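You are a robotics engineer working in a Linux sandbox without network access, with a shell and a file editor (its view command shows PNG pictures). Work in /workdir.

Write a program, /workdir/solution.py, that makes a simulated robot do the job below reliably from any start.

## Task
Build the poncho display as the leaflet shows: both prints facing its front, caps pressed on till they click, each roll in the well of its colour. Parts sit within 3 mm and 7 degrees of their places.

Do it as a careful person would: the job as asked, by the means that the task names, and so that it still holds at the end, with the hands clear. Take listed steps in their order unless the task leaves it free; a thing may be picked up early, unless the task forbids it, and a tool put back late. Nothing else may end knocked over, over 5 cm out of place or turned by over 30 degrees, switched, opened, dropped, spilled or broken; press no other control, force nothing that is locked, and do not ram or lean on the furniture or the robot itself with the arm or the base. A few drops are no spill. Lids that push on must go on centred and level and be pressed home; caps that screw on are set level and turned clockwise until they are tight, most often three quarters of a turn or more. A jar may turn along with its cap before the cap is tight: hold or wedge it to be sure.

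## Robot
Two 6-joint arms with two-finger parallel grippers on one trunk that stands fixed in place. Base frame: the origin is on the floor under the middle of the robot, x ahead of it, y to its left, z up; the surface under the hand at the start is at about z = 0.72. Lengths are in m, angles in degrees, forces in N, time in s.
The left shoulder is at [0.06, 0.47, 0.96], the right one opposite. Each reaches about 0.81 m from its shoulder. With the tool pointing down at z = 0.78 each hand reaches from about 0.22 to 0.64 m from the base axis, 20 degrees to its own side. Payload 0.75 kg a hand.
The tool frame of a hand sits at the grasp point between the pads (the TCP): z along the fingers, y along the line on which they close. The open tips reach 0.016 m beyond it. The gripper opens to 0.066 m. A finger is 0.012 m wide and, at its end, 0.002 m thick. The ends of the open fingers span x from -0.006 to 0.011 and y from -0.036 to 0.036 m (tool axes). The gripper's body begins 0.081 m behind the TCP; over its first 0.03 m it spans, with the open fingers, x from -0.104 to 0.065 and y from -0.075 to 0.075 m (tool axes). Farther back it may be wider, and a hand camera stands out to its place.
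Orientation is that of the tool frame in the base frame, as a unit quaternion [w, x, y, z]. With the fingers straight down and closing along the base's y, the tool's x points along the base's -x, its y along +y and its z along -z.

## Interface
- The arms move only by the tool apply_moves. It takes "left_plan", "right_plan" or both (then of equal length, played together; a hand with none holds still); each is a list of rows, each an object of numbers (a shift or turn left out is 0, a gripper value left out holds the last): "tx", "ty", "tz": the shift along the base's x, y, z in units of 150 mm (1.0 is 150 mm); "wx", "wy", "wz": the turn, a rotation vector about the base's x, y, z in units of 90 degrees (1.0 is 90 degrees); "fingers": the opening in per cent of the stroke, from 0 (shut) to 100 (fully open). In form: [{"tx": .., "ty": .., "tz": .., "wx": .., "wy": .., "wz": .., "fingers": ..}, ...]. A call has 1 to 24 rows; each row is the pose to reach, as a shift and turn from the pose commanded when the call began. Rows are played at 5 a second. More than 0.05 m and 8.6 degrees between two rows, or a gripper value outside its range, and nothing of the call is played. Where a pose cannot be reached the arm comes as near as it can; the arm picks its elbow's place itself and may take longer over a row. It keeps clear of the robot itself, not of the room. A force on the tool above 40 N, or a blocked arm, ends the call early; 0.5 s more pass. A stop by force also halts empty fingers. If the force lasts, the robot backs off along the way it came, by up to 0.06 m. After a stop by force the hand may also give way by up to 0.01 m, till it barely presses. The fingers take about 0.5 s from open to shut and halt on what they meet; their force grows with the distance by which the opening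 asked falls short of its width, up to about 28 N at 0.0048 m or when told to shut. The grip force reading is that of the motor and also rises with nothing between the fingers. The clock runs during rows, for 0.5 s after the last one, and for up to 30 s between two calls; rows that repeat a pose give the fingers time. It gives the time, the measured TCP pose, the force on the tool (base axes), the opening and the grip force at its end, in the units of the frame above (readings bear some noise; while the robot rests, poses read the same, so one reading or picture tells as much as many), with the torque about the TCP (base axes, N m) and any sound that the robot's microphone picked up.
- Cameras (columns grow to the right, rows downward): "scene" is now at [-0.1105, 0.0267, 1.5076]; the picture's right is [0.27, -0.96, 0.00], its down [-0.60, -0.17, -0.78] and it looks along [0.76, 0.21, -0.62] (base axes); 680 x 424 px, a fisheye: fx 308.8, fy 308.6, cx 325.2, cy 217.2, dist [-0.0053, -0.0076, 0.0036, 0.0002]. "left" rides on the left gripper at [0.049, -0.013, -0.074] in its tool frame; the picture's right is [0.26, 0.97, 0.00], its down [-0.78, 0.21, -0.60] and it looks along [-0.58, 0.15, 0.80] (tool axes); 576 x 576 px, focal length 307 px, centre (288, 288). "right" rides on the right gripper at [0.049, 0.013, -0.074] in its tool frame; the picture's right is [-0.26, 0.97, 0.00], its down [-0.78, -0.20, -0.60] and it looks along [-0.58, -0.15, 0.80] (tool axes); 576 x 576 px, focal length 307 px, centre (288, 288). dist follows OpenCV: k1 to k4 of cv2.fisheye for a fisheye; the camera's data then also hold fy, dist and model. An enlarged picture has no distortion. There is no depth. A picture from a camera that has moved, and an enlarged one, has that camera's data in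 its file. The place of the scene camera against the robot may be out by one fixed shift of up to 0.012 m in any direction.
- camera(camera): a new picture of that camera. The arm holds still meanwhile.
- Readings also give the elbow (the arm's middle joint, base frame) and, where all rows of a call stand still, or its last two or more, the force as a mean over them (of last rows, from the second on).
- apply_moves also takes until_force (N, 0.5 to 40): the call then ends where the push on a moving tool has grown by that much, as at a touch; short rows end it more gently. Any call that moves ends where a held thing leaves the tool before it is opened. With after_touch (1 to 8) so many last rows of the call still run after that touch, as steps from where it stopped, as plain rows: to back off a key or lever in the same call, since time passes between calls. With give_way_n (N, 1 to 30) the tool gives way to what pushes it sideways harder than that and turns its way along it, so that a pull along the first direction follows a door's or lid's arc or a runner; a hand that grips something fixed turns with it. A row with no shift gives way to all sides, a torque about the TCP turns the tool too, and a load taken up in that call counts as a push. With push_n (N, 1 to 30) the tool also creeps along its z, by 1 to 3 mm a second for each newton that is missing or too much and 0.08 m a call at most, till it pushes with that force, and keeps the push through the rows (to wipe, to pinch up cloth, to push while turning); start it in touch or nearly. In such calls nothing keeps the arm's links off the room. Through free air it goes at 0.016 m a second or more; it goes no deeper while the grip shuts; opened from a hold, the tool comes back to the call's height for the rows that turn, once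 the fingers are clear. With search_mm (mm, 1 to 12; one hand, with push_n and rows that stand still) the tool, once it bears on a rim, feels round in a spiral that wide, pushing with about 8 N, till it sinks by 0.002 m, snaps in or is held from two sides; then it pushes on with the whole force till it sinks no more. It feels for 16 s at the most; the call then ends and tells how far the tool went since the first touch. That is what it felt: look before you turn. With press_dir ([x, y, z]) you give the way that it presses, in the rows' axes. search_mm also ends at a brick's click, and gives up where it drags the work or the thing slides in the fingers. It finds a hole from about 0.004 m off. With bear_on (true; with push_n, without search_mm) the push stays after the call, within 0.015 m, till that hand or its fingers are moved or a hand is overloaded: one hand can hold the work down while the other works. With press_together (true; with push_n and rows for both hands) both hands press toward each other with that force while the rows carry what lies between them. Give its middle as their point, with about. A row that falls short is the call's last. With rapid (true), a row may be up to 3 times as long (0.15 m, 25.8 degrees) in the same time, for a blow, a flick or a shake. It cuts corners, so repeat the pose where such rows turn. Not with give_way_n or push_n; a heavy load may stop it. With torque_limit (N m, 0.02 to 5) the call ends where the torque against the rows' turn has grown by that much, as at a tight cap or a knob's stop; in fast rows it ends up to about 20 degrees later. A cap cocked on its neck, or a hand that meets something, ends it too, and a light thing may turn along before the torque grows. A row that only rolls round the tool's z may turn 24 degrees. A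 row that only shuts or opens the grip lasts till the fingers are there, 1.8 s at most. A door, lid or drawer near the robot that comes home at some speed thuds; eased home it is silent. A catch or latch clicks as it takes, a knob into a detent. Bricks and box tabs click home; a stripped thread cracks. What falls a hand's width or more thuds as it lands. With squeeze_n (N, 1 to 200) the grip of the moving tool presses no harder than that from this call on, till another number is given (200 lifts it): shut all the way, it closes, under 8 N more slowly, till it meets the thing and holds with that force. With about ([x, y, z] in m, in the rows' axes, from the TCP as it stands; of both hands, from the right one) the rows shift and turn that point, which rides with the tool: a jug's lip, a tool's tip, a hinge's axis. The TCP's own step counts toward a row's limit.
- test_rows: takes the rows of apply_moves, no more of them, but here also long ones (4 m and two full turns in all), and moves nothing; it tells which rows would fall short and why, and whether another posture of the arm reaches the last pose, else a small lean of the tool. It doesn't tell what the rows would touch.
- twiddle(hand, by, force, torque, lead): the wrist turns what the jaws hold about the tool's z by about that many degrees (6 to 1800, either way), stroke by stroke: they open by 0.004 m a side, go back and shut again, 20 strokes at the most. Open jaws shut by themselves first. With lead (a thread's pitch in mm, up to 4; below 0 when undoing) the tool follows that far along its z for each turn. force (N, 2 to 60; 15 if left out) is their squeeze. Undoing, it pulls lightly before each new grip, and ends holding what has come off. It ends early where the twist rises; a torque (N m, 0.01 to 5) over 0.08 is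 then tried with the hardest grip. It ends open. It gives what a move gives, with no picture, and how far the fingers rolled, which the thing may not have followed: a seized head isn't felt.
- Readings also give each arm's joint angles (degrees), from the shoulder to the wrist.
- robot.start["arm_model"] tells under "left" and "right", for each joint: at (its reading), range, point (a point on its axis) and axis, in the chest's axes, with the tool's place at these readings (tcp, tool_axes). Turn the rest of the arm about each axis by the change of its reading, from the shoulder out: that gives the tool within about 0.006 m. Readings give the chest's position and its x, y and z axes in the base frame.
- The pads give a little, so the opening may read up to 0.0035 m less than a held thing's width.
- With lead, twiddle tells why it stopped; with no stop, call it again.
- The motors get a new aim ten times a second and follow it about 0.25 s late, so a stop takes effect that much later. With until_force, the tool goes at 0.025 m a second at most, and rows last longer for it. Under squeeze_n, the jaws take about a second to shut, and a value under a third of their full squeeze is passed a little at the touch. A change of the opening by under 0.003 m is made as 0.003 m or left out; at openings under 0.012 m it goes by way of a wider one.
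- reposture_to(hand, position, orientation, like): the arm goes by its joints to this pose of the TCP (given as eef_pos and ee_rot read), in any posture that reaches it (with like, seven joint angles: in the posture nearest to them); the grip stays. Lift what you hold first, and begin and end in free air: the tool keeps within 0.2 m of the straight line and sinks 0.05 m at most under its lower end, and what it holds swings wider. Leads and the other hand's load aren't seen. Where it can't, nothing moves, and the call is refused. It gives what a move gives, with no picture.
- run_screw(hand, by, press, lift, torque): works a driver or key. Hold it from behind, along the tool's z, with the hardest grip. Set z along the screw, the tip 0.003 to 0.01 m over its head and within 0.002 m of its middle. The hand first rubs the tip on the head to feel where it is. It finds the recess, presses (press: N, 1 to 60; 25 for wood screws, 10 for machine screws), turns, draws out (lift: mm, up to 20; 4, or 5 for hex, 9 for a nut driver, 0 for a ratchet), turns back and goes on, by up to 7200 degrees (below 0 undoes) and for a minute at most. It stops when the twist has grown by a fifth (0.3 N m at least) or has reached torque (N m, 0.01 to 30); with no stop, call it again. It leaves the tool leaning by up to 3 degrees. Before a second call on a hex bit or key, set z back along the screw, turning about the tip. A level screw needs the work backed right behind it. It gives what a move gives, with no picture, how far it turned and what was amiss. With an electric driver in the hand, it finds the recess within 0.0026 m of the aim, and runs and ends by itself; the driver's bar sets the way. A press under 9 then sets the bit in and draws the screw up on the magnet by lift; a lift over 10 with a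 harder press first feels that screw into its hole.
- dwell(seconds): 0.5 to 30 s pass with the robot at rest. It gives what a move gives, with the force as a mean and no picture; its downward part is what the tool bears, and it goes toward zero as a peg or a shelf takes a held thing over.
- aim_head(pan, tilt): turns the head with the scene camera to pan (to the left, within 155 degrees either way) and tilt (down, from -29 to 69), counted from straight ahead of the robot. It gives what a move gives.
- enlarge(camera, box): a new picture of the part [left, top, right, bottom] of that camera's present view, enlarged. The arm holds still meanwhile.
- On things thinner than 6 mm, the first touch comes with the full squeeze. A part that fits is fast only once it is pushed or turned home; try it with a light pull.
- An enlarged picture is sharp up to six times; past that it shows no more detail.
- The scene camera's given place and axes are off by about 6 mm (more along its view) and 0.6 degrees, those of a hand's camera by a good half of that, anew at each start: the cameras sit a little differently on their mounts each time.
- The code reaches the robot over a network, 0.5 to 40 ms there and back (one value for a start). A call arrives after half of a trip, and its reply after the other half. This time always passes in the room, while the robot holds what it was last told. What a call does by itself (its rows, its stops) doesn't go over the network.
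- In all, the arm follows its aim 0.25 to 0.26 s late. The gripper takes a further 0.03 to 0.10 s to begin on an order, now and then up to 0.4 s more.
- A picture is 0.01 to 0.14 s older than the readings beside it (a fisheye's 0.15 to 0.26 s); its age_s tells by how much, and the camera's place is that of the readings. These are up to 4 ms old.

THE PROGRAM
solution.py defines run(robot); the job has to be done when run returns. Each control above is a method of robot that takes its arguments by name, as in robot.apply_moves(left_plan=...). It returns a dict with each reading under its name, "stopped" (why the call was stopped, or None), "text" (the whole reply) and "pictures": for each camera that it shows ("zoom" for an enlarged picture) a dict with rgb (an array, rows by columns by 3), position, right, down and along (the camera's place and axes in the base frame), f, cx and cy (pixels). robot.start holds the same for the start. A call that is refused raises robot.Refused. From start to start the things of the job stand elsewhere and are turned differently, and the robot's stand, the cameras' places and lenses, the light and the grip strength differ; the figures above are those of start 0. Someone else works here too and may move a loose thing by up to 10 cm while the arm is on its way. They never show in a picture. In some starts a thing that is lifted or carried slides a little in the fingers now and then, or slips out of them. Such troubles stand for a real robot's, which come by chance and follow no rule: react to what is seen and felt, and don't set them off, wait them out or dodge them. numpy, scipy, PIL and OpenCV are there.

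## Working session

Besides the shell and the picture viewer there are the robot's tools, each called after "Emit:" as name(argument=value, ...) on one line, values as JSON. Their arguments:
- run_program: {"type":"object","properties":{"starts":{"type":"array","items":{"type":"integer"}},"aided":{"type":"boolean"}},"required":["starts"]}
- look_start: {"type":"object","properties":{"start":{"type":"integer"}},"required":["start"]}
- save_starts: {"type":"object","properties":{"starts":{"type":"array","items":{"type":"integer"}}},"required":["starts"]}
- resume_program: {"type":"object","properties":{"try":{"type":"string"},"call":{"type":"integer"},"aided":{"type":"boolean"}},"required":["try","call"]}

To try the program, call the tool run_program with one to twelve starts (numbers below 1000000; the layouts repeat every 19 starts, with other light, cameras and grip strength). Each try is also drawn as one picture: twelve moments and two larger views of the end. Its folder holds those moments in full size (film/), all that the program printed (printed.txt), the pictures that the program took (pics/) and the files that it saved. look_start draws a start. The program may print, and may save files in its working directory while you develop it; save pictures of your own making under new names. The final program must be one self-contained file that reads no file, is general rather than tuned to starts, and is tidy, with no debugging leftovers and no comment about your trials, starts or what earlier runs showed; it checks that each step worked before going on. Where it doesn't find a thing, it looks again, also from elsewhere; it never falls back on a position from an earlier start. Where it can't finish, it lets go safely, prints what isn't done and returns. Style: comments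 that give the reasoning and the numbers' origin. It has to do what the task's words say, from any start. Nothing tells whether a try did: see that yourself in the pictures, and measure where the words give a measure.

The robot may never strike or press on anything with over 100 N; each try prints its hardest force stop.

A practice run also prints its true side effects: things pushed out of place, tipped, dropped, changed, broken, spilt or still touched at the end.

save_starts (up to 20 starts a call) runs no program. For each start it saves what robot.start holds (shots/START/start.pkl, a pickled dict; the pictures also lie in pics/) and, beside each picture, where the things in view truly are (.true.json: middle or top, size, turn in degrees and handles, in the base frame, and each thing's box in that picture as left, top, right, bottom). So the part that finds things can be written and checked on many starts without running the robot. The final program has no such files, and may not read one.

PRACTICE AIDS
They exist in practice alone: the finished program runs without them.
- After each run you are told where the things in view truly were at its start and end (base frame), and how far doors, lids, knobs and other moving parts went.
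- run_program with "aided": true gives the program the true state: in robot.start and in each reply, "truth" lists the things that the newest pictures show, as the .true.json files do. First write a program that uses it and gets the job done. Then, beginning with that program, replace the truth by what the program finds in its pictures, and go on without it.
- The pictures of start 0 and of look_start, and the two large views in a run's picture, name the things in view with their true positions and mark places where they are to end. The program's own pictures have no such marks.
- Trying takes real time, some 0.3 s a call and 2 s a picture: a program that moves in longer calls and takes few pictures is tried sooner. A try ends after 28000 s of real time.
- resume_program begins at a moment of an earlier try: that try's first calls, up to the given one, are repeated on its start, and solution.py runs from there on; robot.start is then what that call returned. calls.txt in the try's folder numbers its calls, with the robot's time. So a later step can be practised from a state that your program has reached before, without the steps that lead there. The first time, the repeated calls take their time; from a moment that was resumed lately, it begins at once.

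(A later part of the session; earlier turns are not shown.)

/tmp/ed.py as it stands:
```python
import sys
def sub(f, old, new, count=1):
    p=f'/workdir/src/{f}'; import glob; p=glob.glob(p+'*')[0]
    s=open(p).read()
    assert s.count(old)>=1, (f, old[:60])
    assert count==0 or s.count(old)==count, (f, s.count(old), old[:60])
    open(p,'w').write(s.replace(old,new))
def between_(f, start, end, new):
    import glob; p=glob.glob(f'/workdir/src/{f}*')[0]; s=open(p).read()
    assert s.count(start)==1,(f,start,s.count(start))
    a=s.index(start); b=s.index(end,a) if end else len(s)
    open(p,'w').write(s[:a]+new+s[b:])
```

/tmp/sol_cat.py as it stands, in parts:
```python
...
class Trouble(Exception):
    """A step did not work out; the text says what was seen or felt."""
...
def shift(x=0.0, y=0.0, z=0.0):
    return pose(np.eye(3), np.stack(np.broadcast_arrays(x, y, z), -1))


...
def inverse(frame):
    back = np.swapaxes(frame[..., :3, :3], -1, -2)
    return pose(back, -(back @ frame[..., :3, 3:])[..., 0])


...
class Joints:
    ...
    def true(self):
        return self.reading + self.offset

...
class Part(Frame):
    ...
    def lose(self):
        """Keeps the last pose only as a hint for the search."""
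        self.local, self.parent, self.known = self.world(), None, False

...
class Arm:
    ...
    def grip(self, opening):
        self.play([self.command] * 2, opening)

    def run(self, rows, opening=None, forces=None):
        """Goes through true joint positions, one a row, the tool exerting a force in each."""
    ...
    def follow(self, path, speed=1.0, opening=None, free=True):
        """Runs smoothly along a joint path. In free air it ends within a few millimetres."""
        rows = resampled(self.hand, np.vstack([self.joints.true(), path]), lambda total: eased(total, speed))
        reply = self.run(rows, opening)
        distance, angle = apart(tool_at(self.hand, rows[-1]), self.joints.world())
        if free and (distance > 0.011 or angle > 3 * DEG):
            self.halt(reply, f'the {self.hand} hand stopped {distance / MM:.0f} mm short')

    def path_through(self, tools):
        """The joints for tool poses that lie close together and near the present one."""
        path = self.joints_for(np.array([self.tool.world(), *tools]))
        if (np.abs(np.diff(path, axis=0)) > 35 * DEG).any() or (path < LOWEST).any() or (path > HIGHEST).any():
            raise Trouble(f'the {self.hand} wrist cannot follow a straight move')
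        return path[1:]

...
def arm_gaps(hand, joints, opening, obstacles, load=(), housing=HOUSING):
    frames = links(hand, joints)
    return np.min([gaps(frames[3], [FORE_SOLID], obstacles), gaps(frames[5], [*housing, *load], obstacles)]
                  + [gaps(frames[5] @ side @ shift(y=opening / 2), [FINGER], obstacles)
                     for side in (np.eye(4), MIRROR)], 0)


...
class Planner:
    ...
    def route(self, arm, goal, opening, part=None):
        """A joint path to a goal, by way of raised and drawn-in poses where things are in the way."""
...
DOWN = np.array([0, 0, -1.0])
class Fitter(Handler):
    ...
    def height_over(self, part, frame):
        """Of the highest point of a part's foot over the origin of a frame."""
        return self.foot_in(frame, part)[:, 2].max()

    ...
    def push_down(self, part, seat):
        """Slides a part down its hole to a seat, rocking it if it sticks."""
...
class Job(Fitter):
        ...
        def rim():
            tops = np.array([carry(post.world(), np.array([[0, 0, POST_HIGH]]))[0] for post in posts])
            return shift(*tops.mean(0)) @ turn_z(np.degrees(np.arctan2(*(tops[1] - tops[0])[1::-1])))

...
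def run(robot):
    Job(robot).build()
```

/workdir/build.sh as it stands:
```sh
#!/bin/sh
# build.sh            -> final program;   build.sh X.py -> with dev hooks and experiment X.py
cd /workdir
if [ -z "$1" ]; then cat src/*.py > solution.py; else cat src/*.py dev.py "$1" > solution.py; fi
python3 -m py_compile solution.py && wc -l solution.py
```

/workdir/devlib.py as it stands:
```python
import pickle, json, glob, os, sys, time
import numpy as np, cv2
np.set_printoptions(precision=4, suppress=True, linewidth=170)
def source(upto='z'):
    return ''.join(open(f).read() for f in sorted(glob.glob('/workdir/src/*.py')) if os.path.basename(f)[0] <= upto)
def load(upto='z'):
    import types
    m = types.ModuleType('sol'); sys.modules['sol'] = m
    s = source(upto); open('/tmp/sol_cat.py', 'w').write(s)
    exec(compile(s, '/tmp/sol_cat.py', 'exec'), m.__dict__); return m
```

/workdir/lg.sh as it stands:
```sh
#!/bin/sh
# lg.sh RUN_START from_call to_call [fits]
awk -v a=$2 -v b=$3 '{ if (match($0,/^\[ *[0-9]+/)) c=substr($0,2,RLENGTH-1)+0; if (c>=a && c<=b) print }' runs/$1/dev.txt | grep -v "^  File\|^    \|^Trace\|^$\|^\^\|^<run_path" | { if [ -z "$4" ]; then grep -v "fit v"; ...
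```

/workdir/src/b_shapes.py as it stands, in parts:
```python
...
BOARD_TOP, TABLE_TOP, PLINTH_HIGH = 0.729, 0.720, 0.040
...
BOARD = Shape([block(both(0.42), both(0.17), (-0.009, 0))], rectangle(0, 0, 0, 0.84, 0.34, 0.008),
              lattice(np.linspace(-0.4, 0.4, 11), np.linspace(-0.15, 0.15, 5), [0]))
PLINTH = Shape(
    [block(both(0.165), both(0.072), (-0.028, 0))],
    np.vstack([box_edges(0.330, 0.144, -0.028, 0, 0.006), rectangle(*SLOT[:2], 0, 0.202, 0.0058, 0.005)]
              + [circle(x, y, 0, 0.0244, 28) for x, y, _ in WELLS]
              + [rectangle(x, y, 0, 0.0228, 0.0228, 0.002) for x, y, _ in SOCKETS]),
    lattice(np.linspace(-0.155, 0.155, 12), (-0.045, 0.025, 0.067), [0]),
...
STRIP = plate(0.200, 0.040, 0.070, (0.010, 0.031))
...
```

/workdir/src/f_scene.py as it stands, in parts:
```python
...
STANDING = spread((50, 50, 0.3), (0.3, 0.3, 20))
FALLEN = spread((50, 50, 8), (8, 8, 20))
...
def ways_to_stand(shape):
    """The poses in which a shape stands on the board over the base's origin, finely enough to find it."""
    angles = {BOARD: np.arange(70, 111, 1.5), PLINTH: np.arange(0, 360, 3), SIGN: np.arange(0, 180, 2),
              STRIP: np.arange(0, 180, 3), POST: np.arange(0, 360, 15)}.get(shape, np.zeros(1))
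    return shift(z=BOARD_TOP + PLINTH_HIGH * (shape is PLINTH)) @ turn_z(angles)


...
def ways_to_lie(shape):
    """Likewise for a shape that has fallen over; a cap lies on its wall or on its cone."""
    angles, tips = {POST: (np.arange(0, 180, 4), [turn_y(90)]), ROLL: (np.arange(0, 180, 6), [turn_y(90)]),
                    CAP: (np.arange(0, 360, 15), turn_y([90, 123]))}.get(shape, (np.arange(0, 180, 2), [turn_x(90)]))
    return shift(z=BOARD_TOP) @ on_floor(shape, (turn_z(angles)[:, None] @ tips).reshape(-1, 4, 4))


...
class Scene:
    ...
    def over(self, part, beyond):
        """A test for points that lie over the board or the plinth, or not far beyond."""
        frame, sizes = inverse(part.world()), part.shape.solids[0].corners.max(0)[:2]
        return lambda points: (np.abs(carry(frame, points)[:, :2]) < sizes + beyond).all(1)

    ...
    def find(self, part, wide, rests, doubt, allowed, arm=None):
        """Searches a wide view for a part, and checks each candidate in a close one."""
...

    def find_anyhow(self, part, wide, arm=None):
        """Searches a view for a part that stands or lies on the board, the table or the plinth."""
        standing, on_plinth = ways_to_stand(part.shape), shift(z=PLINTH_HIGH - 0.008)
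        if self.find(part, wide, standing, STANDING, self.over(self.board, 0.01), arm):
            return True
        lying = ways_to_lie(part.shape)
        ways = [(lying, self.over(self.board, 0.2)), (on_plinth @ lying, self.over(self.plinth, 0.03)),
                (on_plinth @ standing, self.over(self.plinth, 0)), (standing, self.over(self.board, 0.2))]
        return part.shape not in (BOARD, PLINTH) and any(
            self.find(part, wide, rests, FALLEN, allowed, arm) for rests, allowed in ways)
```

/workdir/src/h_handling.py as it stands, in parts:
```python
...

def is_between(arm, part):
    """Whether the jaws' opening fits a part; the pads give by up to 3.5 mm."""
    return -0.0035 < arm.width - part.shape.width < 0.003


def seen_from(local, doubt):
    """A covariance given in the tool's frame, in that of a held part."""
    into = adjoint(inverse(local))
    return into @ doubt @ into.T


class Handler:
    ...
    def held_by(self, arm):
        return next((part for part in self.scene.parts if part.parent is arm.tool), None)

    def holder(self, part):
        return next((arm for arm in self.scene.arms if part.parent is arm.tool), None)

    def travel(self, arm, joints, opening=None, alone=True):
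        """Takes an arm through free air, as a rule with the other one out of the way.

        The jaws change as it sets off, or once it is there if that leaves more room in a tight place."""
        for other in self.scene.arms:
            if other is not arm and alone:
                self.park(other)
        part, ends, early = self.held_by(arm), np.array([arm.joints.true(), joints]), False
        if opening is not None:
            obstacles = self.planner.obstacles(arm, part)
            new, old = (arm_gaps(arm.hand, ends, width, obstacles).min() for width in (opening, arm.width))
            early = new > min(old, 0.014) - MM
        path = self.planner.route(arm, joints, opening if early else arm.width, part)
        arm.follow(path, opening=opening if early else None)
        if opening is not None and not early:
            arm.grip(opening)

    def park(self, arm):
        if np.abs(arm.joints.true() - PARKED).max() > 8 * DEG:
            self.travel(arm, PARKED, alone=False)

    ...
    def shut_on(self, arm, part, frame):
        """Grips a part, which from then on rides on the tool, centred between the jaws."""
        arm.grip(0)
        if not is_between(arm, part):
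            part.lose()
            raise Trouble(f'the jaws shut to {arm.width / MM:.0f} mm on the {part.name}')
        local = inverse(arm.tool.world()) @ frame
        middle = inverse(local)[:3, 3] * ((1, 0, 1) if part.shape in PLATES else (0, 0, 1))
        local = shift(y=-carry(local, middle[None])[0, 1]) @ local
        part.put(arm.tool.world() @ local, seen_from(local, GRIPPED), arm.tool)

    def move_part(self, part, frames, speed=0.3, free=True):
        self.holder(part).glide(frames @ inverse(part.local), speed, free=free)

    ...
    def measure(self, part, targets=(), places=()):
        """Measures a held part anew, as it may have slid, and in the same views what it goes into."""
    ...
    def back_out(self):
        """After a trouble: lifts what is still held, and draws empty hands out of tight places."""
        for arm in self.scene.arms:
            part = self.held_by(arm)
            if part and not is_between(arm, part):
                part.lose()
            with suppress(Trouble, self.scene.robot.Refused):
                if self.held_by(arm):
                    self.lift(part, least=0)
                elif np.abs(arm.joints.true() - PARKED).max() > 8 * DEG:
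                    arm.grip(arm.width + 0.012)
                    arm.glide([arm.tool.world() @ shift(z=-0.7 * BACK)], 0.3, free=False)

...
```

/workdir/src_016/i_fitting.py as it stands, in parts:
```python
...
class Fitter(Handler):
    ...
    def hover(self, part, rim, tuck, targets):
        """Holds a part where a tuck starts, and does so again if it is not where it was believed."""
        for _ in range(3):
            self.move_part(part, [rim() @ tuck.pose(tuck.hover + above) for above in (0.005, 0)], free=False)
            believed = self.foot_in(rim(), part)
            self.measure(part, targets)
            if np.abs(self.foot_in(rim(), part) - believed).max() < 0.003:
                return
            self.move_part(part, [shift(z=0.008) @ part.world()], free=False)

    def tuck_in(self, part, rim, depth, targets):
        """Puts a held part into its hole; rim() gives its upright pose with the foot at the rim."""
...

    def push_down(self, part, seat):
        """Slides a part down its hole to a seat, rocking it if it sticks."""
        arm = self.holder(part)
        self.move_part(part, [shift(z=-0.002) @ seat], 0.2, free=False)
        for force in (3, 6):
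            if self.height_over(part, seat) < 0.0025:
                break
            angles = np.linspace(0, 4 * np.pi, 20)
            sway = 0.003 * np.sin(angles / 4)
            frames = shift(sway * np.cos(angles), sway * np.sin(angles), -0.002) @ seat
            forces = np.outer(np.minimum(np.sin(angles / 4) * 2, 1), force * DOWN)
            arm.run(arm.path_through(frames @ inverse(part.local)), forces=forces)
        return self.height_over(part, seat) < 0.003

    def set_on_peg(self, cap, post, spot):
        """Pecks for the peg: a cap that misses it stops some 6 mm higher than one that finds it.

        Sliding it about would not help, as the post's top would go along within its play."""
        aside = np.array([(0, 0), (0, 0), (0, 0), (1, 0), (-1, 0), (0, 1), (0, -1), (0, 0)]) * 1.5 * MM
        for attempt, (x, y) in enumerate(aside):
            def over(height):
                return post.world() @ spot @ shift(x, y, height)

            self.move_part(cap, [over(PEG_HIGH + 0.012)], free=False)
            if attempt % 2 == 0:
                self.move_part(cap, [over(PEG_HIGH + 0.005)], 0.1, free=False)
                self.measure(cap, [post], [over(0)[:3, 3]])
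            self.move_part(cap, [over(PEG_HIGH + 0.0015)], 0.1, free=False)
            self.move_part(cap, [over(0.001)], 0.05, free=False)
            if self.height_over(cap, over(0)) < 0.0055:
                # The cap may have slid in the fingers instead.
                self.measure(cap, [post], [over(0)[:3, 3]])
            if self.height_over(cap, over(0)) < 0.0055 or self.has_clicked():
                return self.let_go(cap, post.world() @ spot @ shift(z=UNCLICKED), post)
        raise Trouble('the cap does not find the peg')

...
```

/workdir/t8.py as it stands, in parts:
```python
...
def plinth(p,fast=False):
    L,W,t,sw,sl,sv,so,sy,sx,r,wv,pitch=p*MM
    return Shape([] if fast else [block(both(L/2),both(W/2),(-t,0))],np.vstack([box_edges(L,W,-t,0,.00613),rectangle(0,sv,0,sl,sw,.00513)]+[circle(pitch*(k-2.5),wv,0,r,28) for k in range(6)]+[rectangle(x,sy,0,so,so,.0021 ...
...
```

```bash
cd /workdir; ./lg.sh 018_start64 274 296 f | cut -c1-140; ./lg.sh 018_start68 274 284 | cut -c1-140
```

```text
[274 399s] l push [0. 0. -3.] err [0.1 0. 1.5] w=18.1 F=[8.7,-5.0,3.1]
[275 400s] l push [0. 0. -6.] err [0.4 0.1 0.8] w=18.2 F=[-5.1,1.1,9.1]
[276 401s] l push [0. 0. -9.] err [0.6 0.2 0.2] w=18.8 F=[-0.6,0.6,15.6]
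[277 403s] text: apply_moves ['heard: snap'] None
[277 403s] l push [0. 0. -12.] err [-0.9 1.4 -2.1] w=19.7 F=[-0.1,0.3,19.7]
[278 404s] l push [0. 0. -15.] err [-0.6 0.4 -2.1] w=19.8 F=[-9.5,5.9,16.2]
[279 406s] l push [0. 0. -0.] err [0.2 -1.2 2.8] w=21.6 F=[2.8,-1.8,-3.4]
[280 408s] l move 1.9s to [0.483,0.221,0.979] err [-0.1 0.6 1.4] w=53.6 F=[-1.1,1.3,-6.0]
[280 408s] CHECKPOINT step9 cpu 66
[280 408s] STEP 10 fit_cap [1]
[281 408s] fit v113 s plinth n=442 share=0.71 d=[0.1 -0.1 -0. 0. -0. 0. ] 0.0s
[281 408s] SITS cap False [-194.1 156.1 -178.9 -0.7 -0.1 -90.2]
[281 408s] LEG cap cost 2.2 right home [x4 z20 lean20 head-135 rolled]
[282 413s] l move 5.4s to [0.279,0.411,1.094] err [0. 0.9 -0.6] w=53.6 F=[6.4,-2.0,3.1]
[283 417s] r move 3.7s to [0.355,-0.246,0.795] err [0.9 -0.7 0.8] w=53.6 F=[-5.6,-4.5,3.6]
[285 417s] fit v115 s cap n=72 share=0.03 d=[-1.4 -1.2 -0. 0. -0. -0. ] 0.1s
[285 417s] fit v114 r cap n=47 share=0.00 d=[0. 0. 0. -0. 0. 0.] 0.1s
[285 417s] fit v115 s cap n=69 share=0.21 d=[26.2 -15.1 0.3 0.1 2.8 -0. ] 0.2s
[285 417s] fit v114 r cap n=44 share=0.06 d=[-0.5 21.4 0.1 -0.2 0. -0. ] 0.1s
[285 417s] CONFIRM cap -39
[285 417s] LOSE cap at [0.339,-0.262,0.729] yaw 0 tilt 0
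[285 417s] TROUBLE Traceback (most recent call last):
[286 419s] GRIP right 66 -> 65.6
[287 421s] r move 1.9s to [0.364,-0.238,0.828] err [0.3 0.3 0.1] w=65.6 F=[0.1,0.3,-6.8]
[288 421s] fit v116 s plinth n=443 share=0.71 d=[0.1 -0.1 -0. 0. -0. 0. ] 0.0s
[289 425s] r move 4.1s to [0.279,-0.411,1.094] err [1. -0.5 0.4] w=65.6 F=[7.0,2.9,3.9]
[290 425s] fit v117 s cap n=74 share=0.00 d=[0. 0. 0. -0. -0. 0.] 0.2s
[290 425s] fit v117 s cap n=74 share=0.04 d=[-10. 2.9 -0. 0. 0. -0. ] 0.1s
[290 425s] CONFIRM cap -37
[292 425s] fit v119 s cap n=89 share=0.93 d=[-0.6 -0.8 -0.1 -0. 0.1 0. ] 0.1s
[292 425s] fit v119 s cap n=89 share=0.93 d=[3.5 1.9 -0. -0. 0.1 0. ] 0.0s
[292 425s] fit v119 s cap n=89 share=0.93 d=[5.5 -1.9 0. -0. 0.1 -0. ] 0.0s
[292 425s] fit v119 s cap n=89 share=0.92 d=[-4.7 3.4 -0.2 -0. 0.1 0. ] 0.0s
[292 425s] fit v119 s cap n=89 share=0.92 d=[0.1 -0. -0.1 -0. 0.1 0. ] 0.0s
[292 425s] FIND cap at [0.404,-0.283,0.729] yaw -0 tilt 0
[292 425s] SITS cap False [-214.9 90.8 -178.1 -0.6 -0. -90.2]
[292 425s] LEG cap cost 2.2 right home [x5 z20 lean20 head180 rolled]
[293 430s] r move 5.3s to [0.427,-0.283,0.795] err [0.8 0.5 0.8] w=53.6 F=[-7.6,-3.5,3.4]
[295 430s] fit v121 s cap n=89 share=0.94 d=[0.1 -0. 0. -0. 0.1 -0. ] 0.1s
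[295 430s] fit v120 r cap n=47 share=0.94 d=[0.5 1.1 0.1 0.3 -0. -0. ] 0.1s
[295 430s] CONFIRM cap 60
[296 432s] r move 2.5s to [0.41,-0.282,0.749] err [0.9 0.1 0.5] w=53.6 F=[2.6,0.6,4.2]
[274 422s] r move 2.7s to [0.414,-0.129,0.995] err [-0.4 -0. 0.1] w=54.2 F=[-12.9,-11.6,-4.4]
[276 422s] CONFIRM post 25
[276 422s] CONFIRM cap 55
[277 425s] r move 2.6s to [0.414,-0.129,0.96] err [0.1 -0.8 -2. ] w=18.3 F=[2.0,2.3,3.7]
[278 427s] r move 2.1s to [0.414,-0.129,0.945] err [-0.1 0.8 1. ] w=15.4 F=[-3.1,-4.6,6.6]
[279 429s] r push [0. 0. -3.] err [-0.3 -0.4 -3.2] w=20.9 F=[1.1,1.3,8.0]
[280 431s] text: apply_moves ['stopped in row 4 (right hand): the held thing left the tool; the commanded pose is now the measured one'] 
[281 432s] reposture left 0.8s moved [0. 0. 0.]
[282 432s] reposture right 0.7s moved [-0.1 -0.1 0.1]
[282 432s] TROUBLE np.arange(1,4),DOWN))
[283 433s] GRIP right 30 -> 30.4
[284 435s] r move 2.0s to [0.413,-0.131,0.982] err [0.2 0. 0.4] w=30.4 F=[-0.5,0.2,-6.5]
```

```bash
cd /workdir; for r in runs/01[58]_*; do echo -n "${r#runs/} "; grep -B1 "push \[ *0. *0. *-3.\]" $r/dev.txt | grep -o " [lr] push \[ 0.  0. -3.\] err \[[^]]*\] w=[0-9.]*" | sed 's/push \[ 0.  0. -3.\] err//' | tr -s ' ' | tr '\n' ';'; echo; done; grep -n "held thing\|slid" runs/018_start68/calls.txt | head; sed -n 279,283p runs/018_start68/calls.txt | cut -c1-300
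```

```text
015_start38  l [0.4 0.1 1.4] w=18.3; r [ 0.6 -0.1 0.3] w=17.9;
015_start40  l [ 1.6 -0.5 0.5] w=18.2; r [1.5 0.8 0.1] w=18.4;
015_start41  l [-0.7 0.4 -1.1] w=18.8; r [-0.1 0. 0.3] w=18.4;
015_start42  r [ 1.9 -0.9 -1.9] w=18.2;
015_start44  l [-0.5 0.7 0.7] w=18.2; r [-0.8 -0.7 0.8] w=17.9;
015_start45  l [ 0.1 -1. 0.2] w=18.4; r [-0.8 -0.4 -0. ] w=17.0;
015_start46 
015_start49  l [-0.2 -0. 4.9] w=17.9; r [-0. -0. 0.6] w=18.3;
015_start50  l [0.3 0.5 0.1] w=18.7; r [1.3 0. 0.2] w=18.2;
015_start52  l [-1.2 0.9 -0.2] w=17.9; r [-0.1 -0.8 0.2] w=18.9;
015_start55 
015_start56  l [ 0.8 0.6 -3.9] w=18.1; r [ 0.1 -0.5 0.3] w=18.0;
018_start55  l [-1.8 1.2 -2.3] w=18.3; r [ 0.4 0.3 -0.1] w=18.7;
018_start57  l [ 0.3 -0.1 0.6] w=18.0; r [-0.1 0.1 0.5] w=18.0;
018_start59  l [-0.6 -0.6 2.1] w=18.0; r [ 1.9 1.6 -0.3] w=18.2;
018_start60  l [ 1. -0.8 1.3] w=14.7; r [-0.6 -1. -5.2] w=23.5; r [-0.2 -0.1 0.2] w=18.3;
018_start61  l [-1.8 1.7 1.3] w=18.1; r [ 0.3 -2. 6.8] w=18.1;
018_start63  l [-0.8 -0.4 0. ] w=17.9; r [ 0.5 1.2 -2. ] w=20.1;
018_start64  l [0.1 0. 1.5] w=18.1; r [0.9 0.4 0.1] w=16.7;
018_start65  l [-0. 1.7 -0.2] w=18.4; r [ 0.8 -0.4 -0.1] w=18.4;
018_start68  l [ 0.5 0. -0.3] w=18.0; r [-0.3 -0.4 -3.2] w=20.9; r [1.2 1.4 0.4] w=17.7;
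018_start71  l [0.5 0.6 0.9] w=18.4; r [1.4 1.1 0.8] w=18.0;
018_start74  l [ 0.3 -0.3 -0.8] w=17.0; r [-0.5 -1.1 0.1] w=18.0;
018_start75  l [-0.9 0.5 -0.4] w=18.0; r [ 0.1 -0.6 0.4] w=18.4;
279 429.1 s apply_moves
280 430.8 s apply_moves
281 431.6 s reposture_to
282 432.3 s reposture_to
283 433.4 s apply_moves
```

```bash
cd /workdir; python3 - <<'E'
import sys; sys.path.insert(0,'/tmp')
from ed import *
between_('h','    def travel(','    def park(','''    def travel(self, arm, joints, opening=None, alone=True):
        """Takes an arm through free air, as a rule with the other one out of the way."""
        for other in self.scene.arms:
            if other is not arm and alone:
                self.park(other)
        if opening is not None:
            # The jaws change as the arm sets off, so it first has to leave a place that is too tight for that.
            here, obstacles = arm.joints.true()[None], self.planner.obstacles(arm)
            new, old = (arm_gaps(arm.hand, here, width, obstacles)[0] for width in (opening, arm.width))
            if new < min(old, 0.012) - 0.002:
                self.park(arm)
        path = self.planner.route(arm, joints, arm.width if opening is None else opening, self.held_by(arm))
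        arm.follow(path, opening=opening)

''')
between_('h','def is_between(','def seen_from','''def holds(arm, part):
    """Whether shut jaws still hold a part; a round one is narrower once it has slid toward the tips."""
    return arm.width > min(0.5 * part.shape.width, part.shape.width - 0.004)


''')
sub('h','''        arm.grip(0)
        if not is_between(arm, part):
''','''        arm.grip(0)
        # The pads give by up to 3.5 mm.
        if not -0.0035 < arm.width - part.shape.width < 0.003:
''')
sub('h','''        if not is_between(arm, part):
            part.lose()
            raise Trouble(f'the {part.name} has left''','''        if not holds(arm, part):
            part.lose()
            raise Trouble(f'the {part.name} has left''')
sub('h','''            part = self.held_by(arm)
            if part and not is_between(arm, part):
                part.lose()
''','''            if part := self.held_by(arm):
                with suppress(Trouble, self.scene.robot.Refused):
                    arm.grip(0)
                if not holds(arm, part):
                    part.lose()
''')
between_('f','    def find_anyhow(',None,'''    def find_anyhow(self, part, wide, arm=None):
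        """Searches a view for a part that stands or lies on the board, the table or the plinth."""
        standing, on_plinth = ways_to_stand(part.shape), shift(z=PLINTH_HIGH - 0.008)
        if part.shape in (BOARD, PLINTH):
            return self.find(part, wide, standing, STANDING, self.over(self.board, 0.01), arm)

        def beside_plinth(beyond):
            return lambda points: self.over(self.board, beyond)(points) & ~self.over(self.plinth, 0)(points)

        lying = ways_to_lie(part.shape)
        ways = [(standing, STANDING, beside_plinth(0.01)), (lying, FALLEN, beside_plinth(0.2)),
                (on_plinth @ lying, FALLEN, self.over(self.plinth, 0.03)),
                (on_plinth @ standing, FALLEN, self.over(self.plinth, 0)), (standing, FALLEN, beside_plinth(0.2))]
        return any(self.find(part, wide, *way, arm) for way in ways)
''')
sub('i','''                self.measure(part, targets)
            if self.height_over(part, rim()) < -0.002 and''','''                self.measure(part, targets)
            if part.shape is STRIP and -0.002 <= self.height_over(part, rim()) < 0.005:
                # It has missed the slot's end: slid to and fro, it drops in.
                self.rock(part, rim() @ shift(z=-0.003), (0.006, 0.0025), 1.5)
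                self.measure(part, targets)
            if self.height_over(part, rim()) < -0.002 and''')
between_('i','    def push_down(','    def set_on_peg','''    def push_down(self, part, seat):
        """Slides a part down its hole to a seat, rocking it if it sticks."""
        self.move_part(part, [shift(z=-0.002) @ seat], 0.2, free=False)
        for force in (3, 6):
            if self.height_over(part, seat) >= 0.0025:
                self.rock(part, shift(z=-0.002) @ seat, (0.003, 0.003), force)
        return self.height_over(part, seat) < 0.003

    def rock(self, part, frame, reach, force):
        """Leads a part twice round a pose, out to a reach in its x and y and back, pressing it down."""
        arm, angles = self.holder(part), np.linspace(0, 4 * np.pi, 20)
        swell = np.sin(angles / 4)
        frames = frame @ shift(reach[0] * swell * np.cos(angles), reach[1] * swell * np.sin(angles))
        arm.run(arm.path_through(frames @ inverse(part.local)), forces=np.outer(np.minimum(2 * swell, 1), force * DOWN))

''')
E
./build.sh x3.py; grep -n is_between src/*; (OMP_NUM_THREADS=1 python3 dry.py 2 14 0 4  > /tmp/dryA.txt 2>&1 &) ; OMP_NUM_THREADS=1 python3 dry.py 11 3 5 18 7 > /tmp/dryB.txt 2>&1; sleep 5; cut -c1-60 /tmp/dryA.txt /tmp/dryB.txt; cat fake.py | head -50
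```

```text
2537 solution.py
The display is built.
2 sim 682s cpu 37s slide50->(0.428,0.001) pos:R1[x0 z145 l60
The display is built.
14 sim 749s cpu 42s slide38->(0.529,0.028) pos:R5[x0 z130 l6
The display is built.
0 sim 670s cpu 36s slide21->(0.475,-0.003) pos:R2[x0 z145 l7
The display is built.
4 sim 628s cpu 24s slide69->(0.483,-0.007) pos:R5[x0 z70 l49
The display is built.
11 sim 687s cpu 38s slide28->(0.475,-0.003) pos:R2[x0 z145 l
The display is built.
3 sim 700s cpu 39s slide38->(0.473,0.019) pos:R3[x0 z145 l72
The display is built.
5 sim 564s cpu 21s pos:R4[x0 z70 l49]r pos:L0[x-0 z70 l49] p
The display is built.
18 sim 674s cpu 26s slide50->(0.549,-0.076) slide66->(0.483,
The display is built.
7 sim 621s cpu 29s slide71->(0.430,0.073) pos:R4[x0 z70 l49]
from devlib import *
S=load('g'); globals().update({k:v for k,v in S.__dict__.items() if not k.startswith('__')})
class Fake:
    def __init__(s,i): s.start=pickle.load(open(f'/workdir/shots/{i}/start.pkl','rb'))
def truth_scene(i):
    sc=Scene(Fake(i)); tr=json.load(open(f'/workdir/shots/{i}/pics/000_scene.true.json'))['things']
    def T(t,z=0): return shift(*t['centre'][:2],BOARD_TOP+z)@turn_z(t['yaw'])
    def get(n): return [t for t in tr if n in t['name']]
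    sc.board.put(T(get('board')[0]),STANDING); sc.plinth.put(T(get('plinth')[0],.04),STANDING)
    for p,t in zip([sc.sign,sc.strip,*sc.posts,*sc.caps,*sc.rolls],get('sign')+get('strip')+get('post')+get('cap')+[get(c+' poncho')[0] for c in ROLL_COLOURS]):
        p.put(T(t),STANDING); sc.stands+=[s.at(inverse(sc.board.world())@p.world()) for s in p.shape.stand]
    for a in sc.arms: a.joints.reading=PARKED.copy()
    return sc
```

```bash
cd /workdir; ./build.sh x3.py; rm -rf src_019; cp -r src src_019
```

```text
2537 solution.py
```

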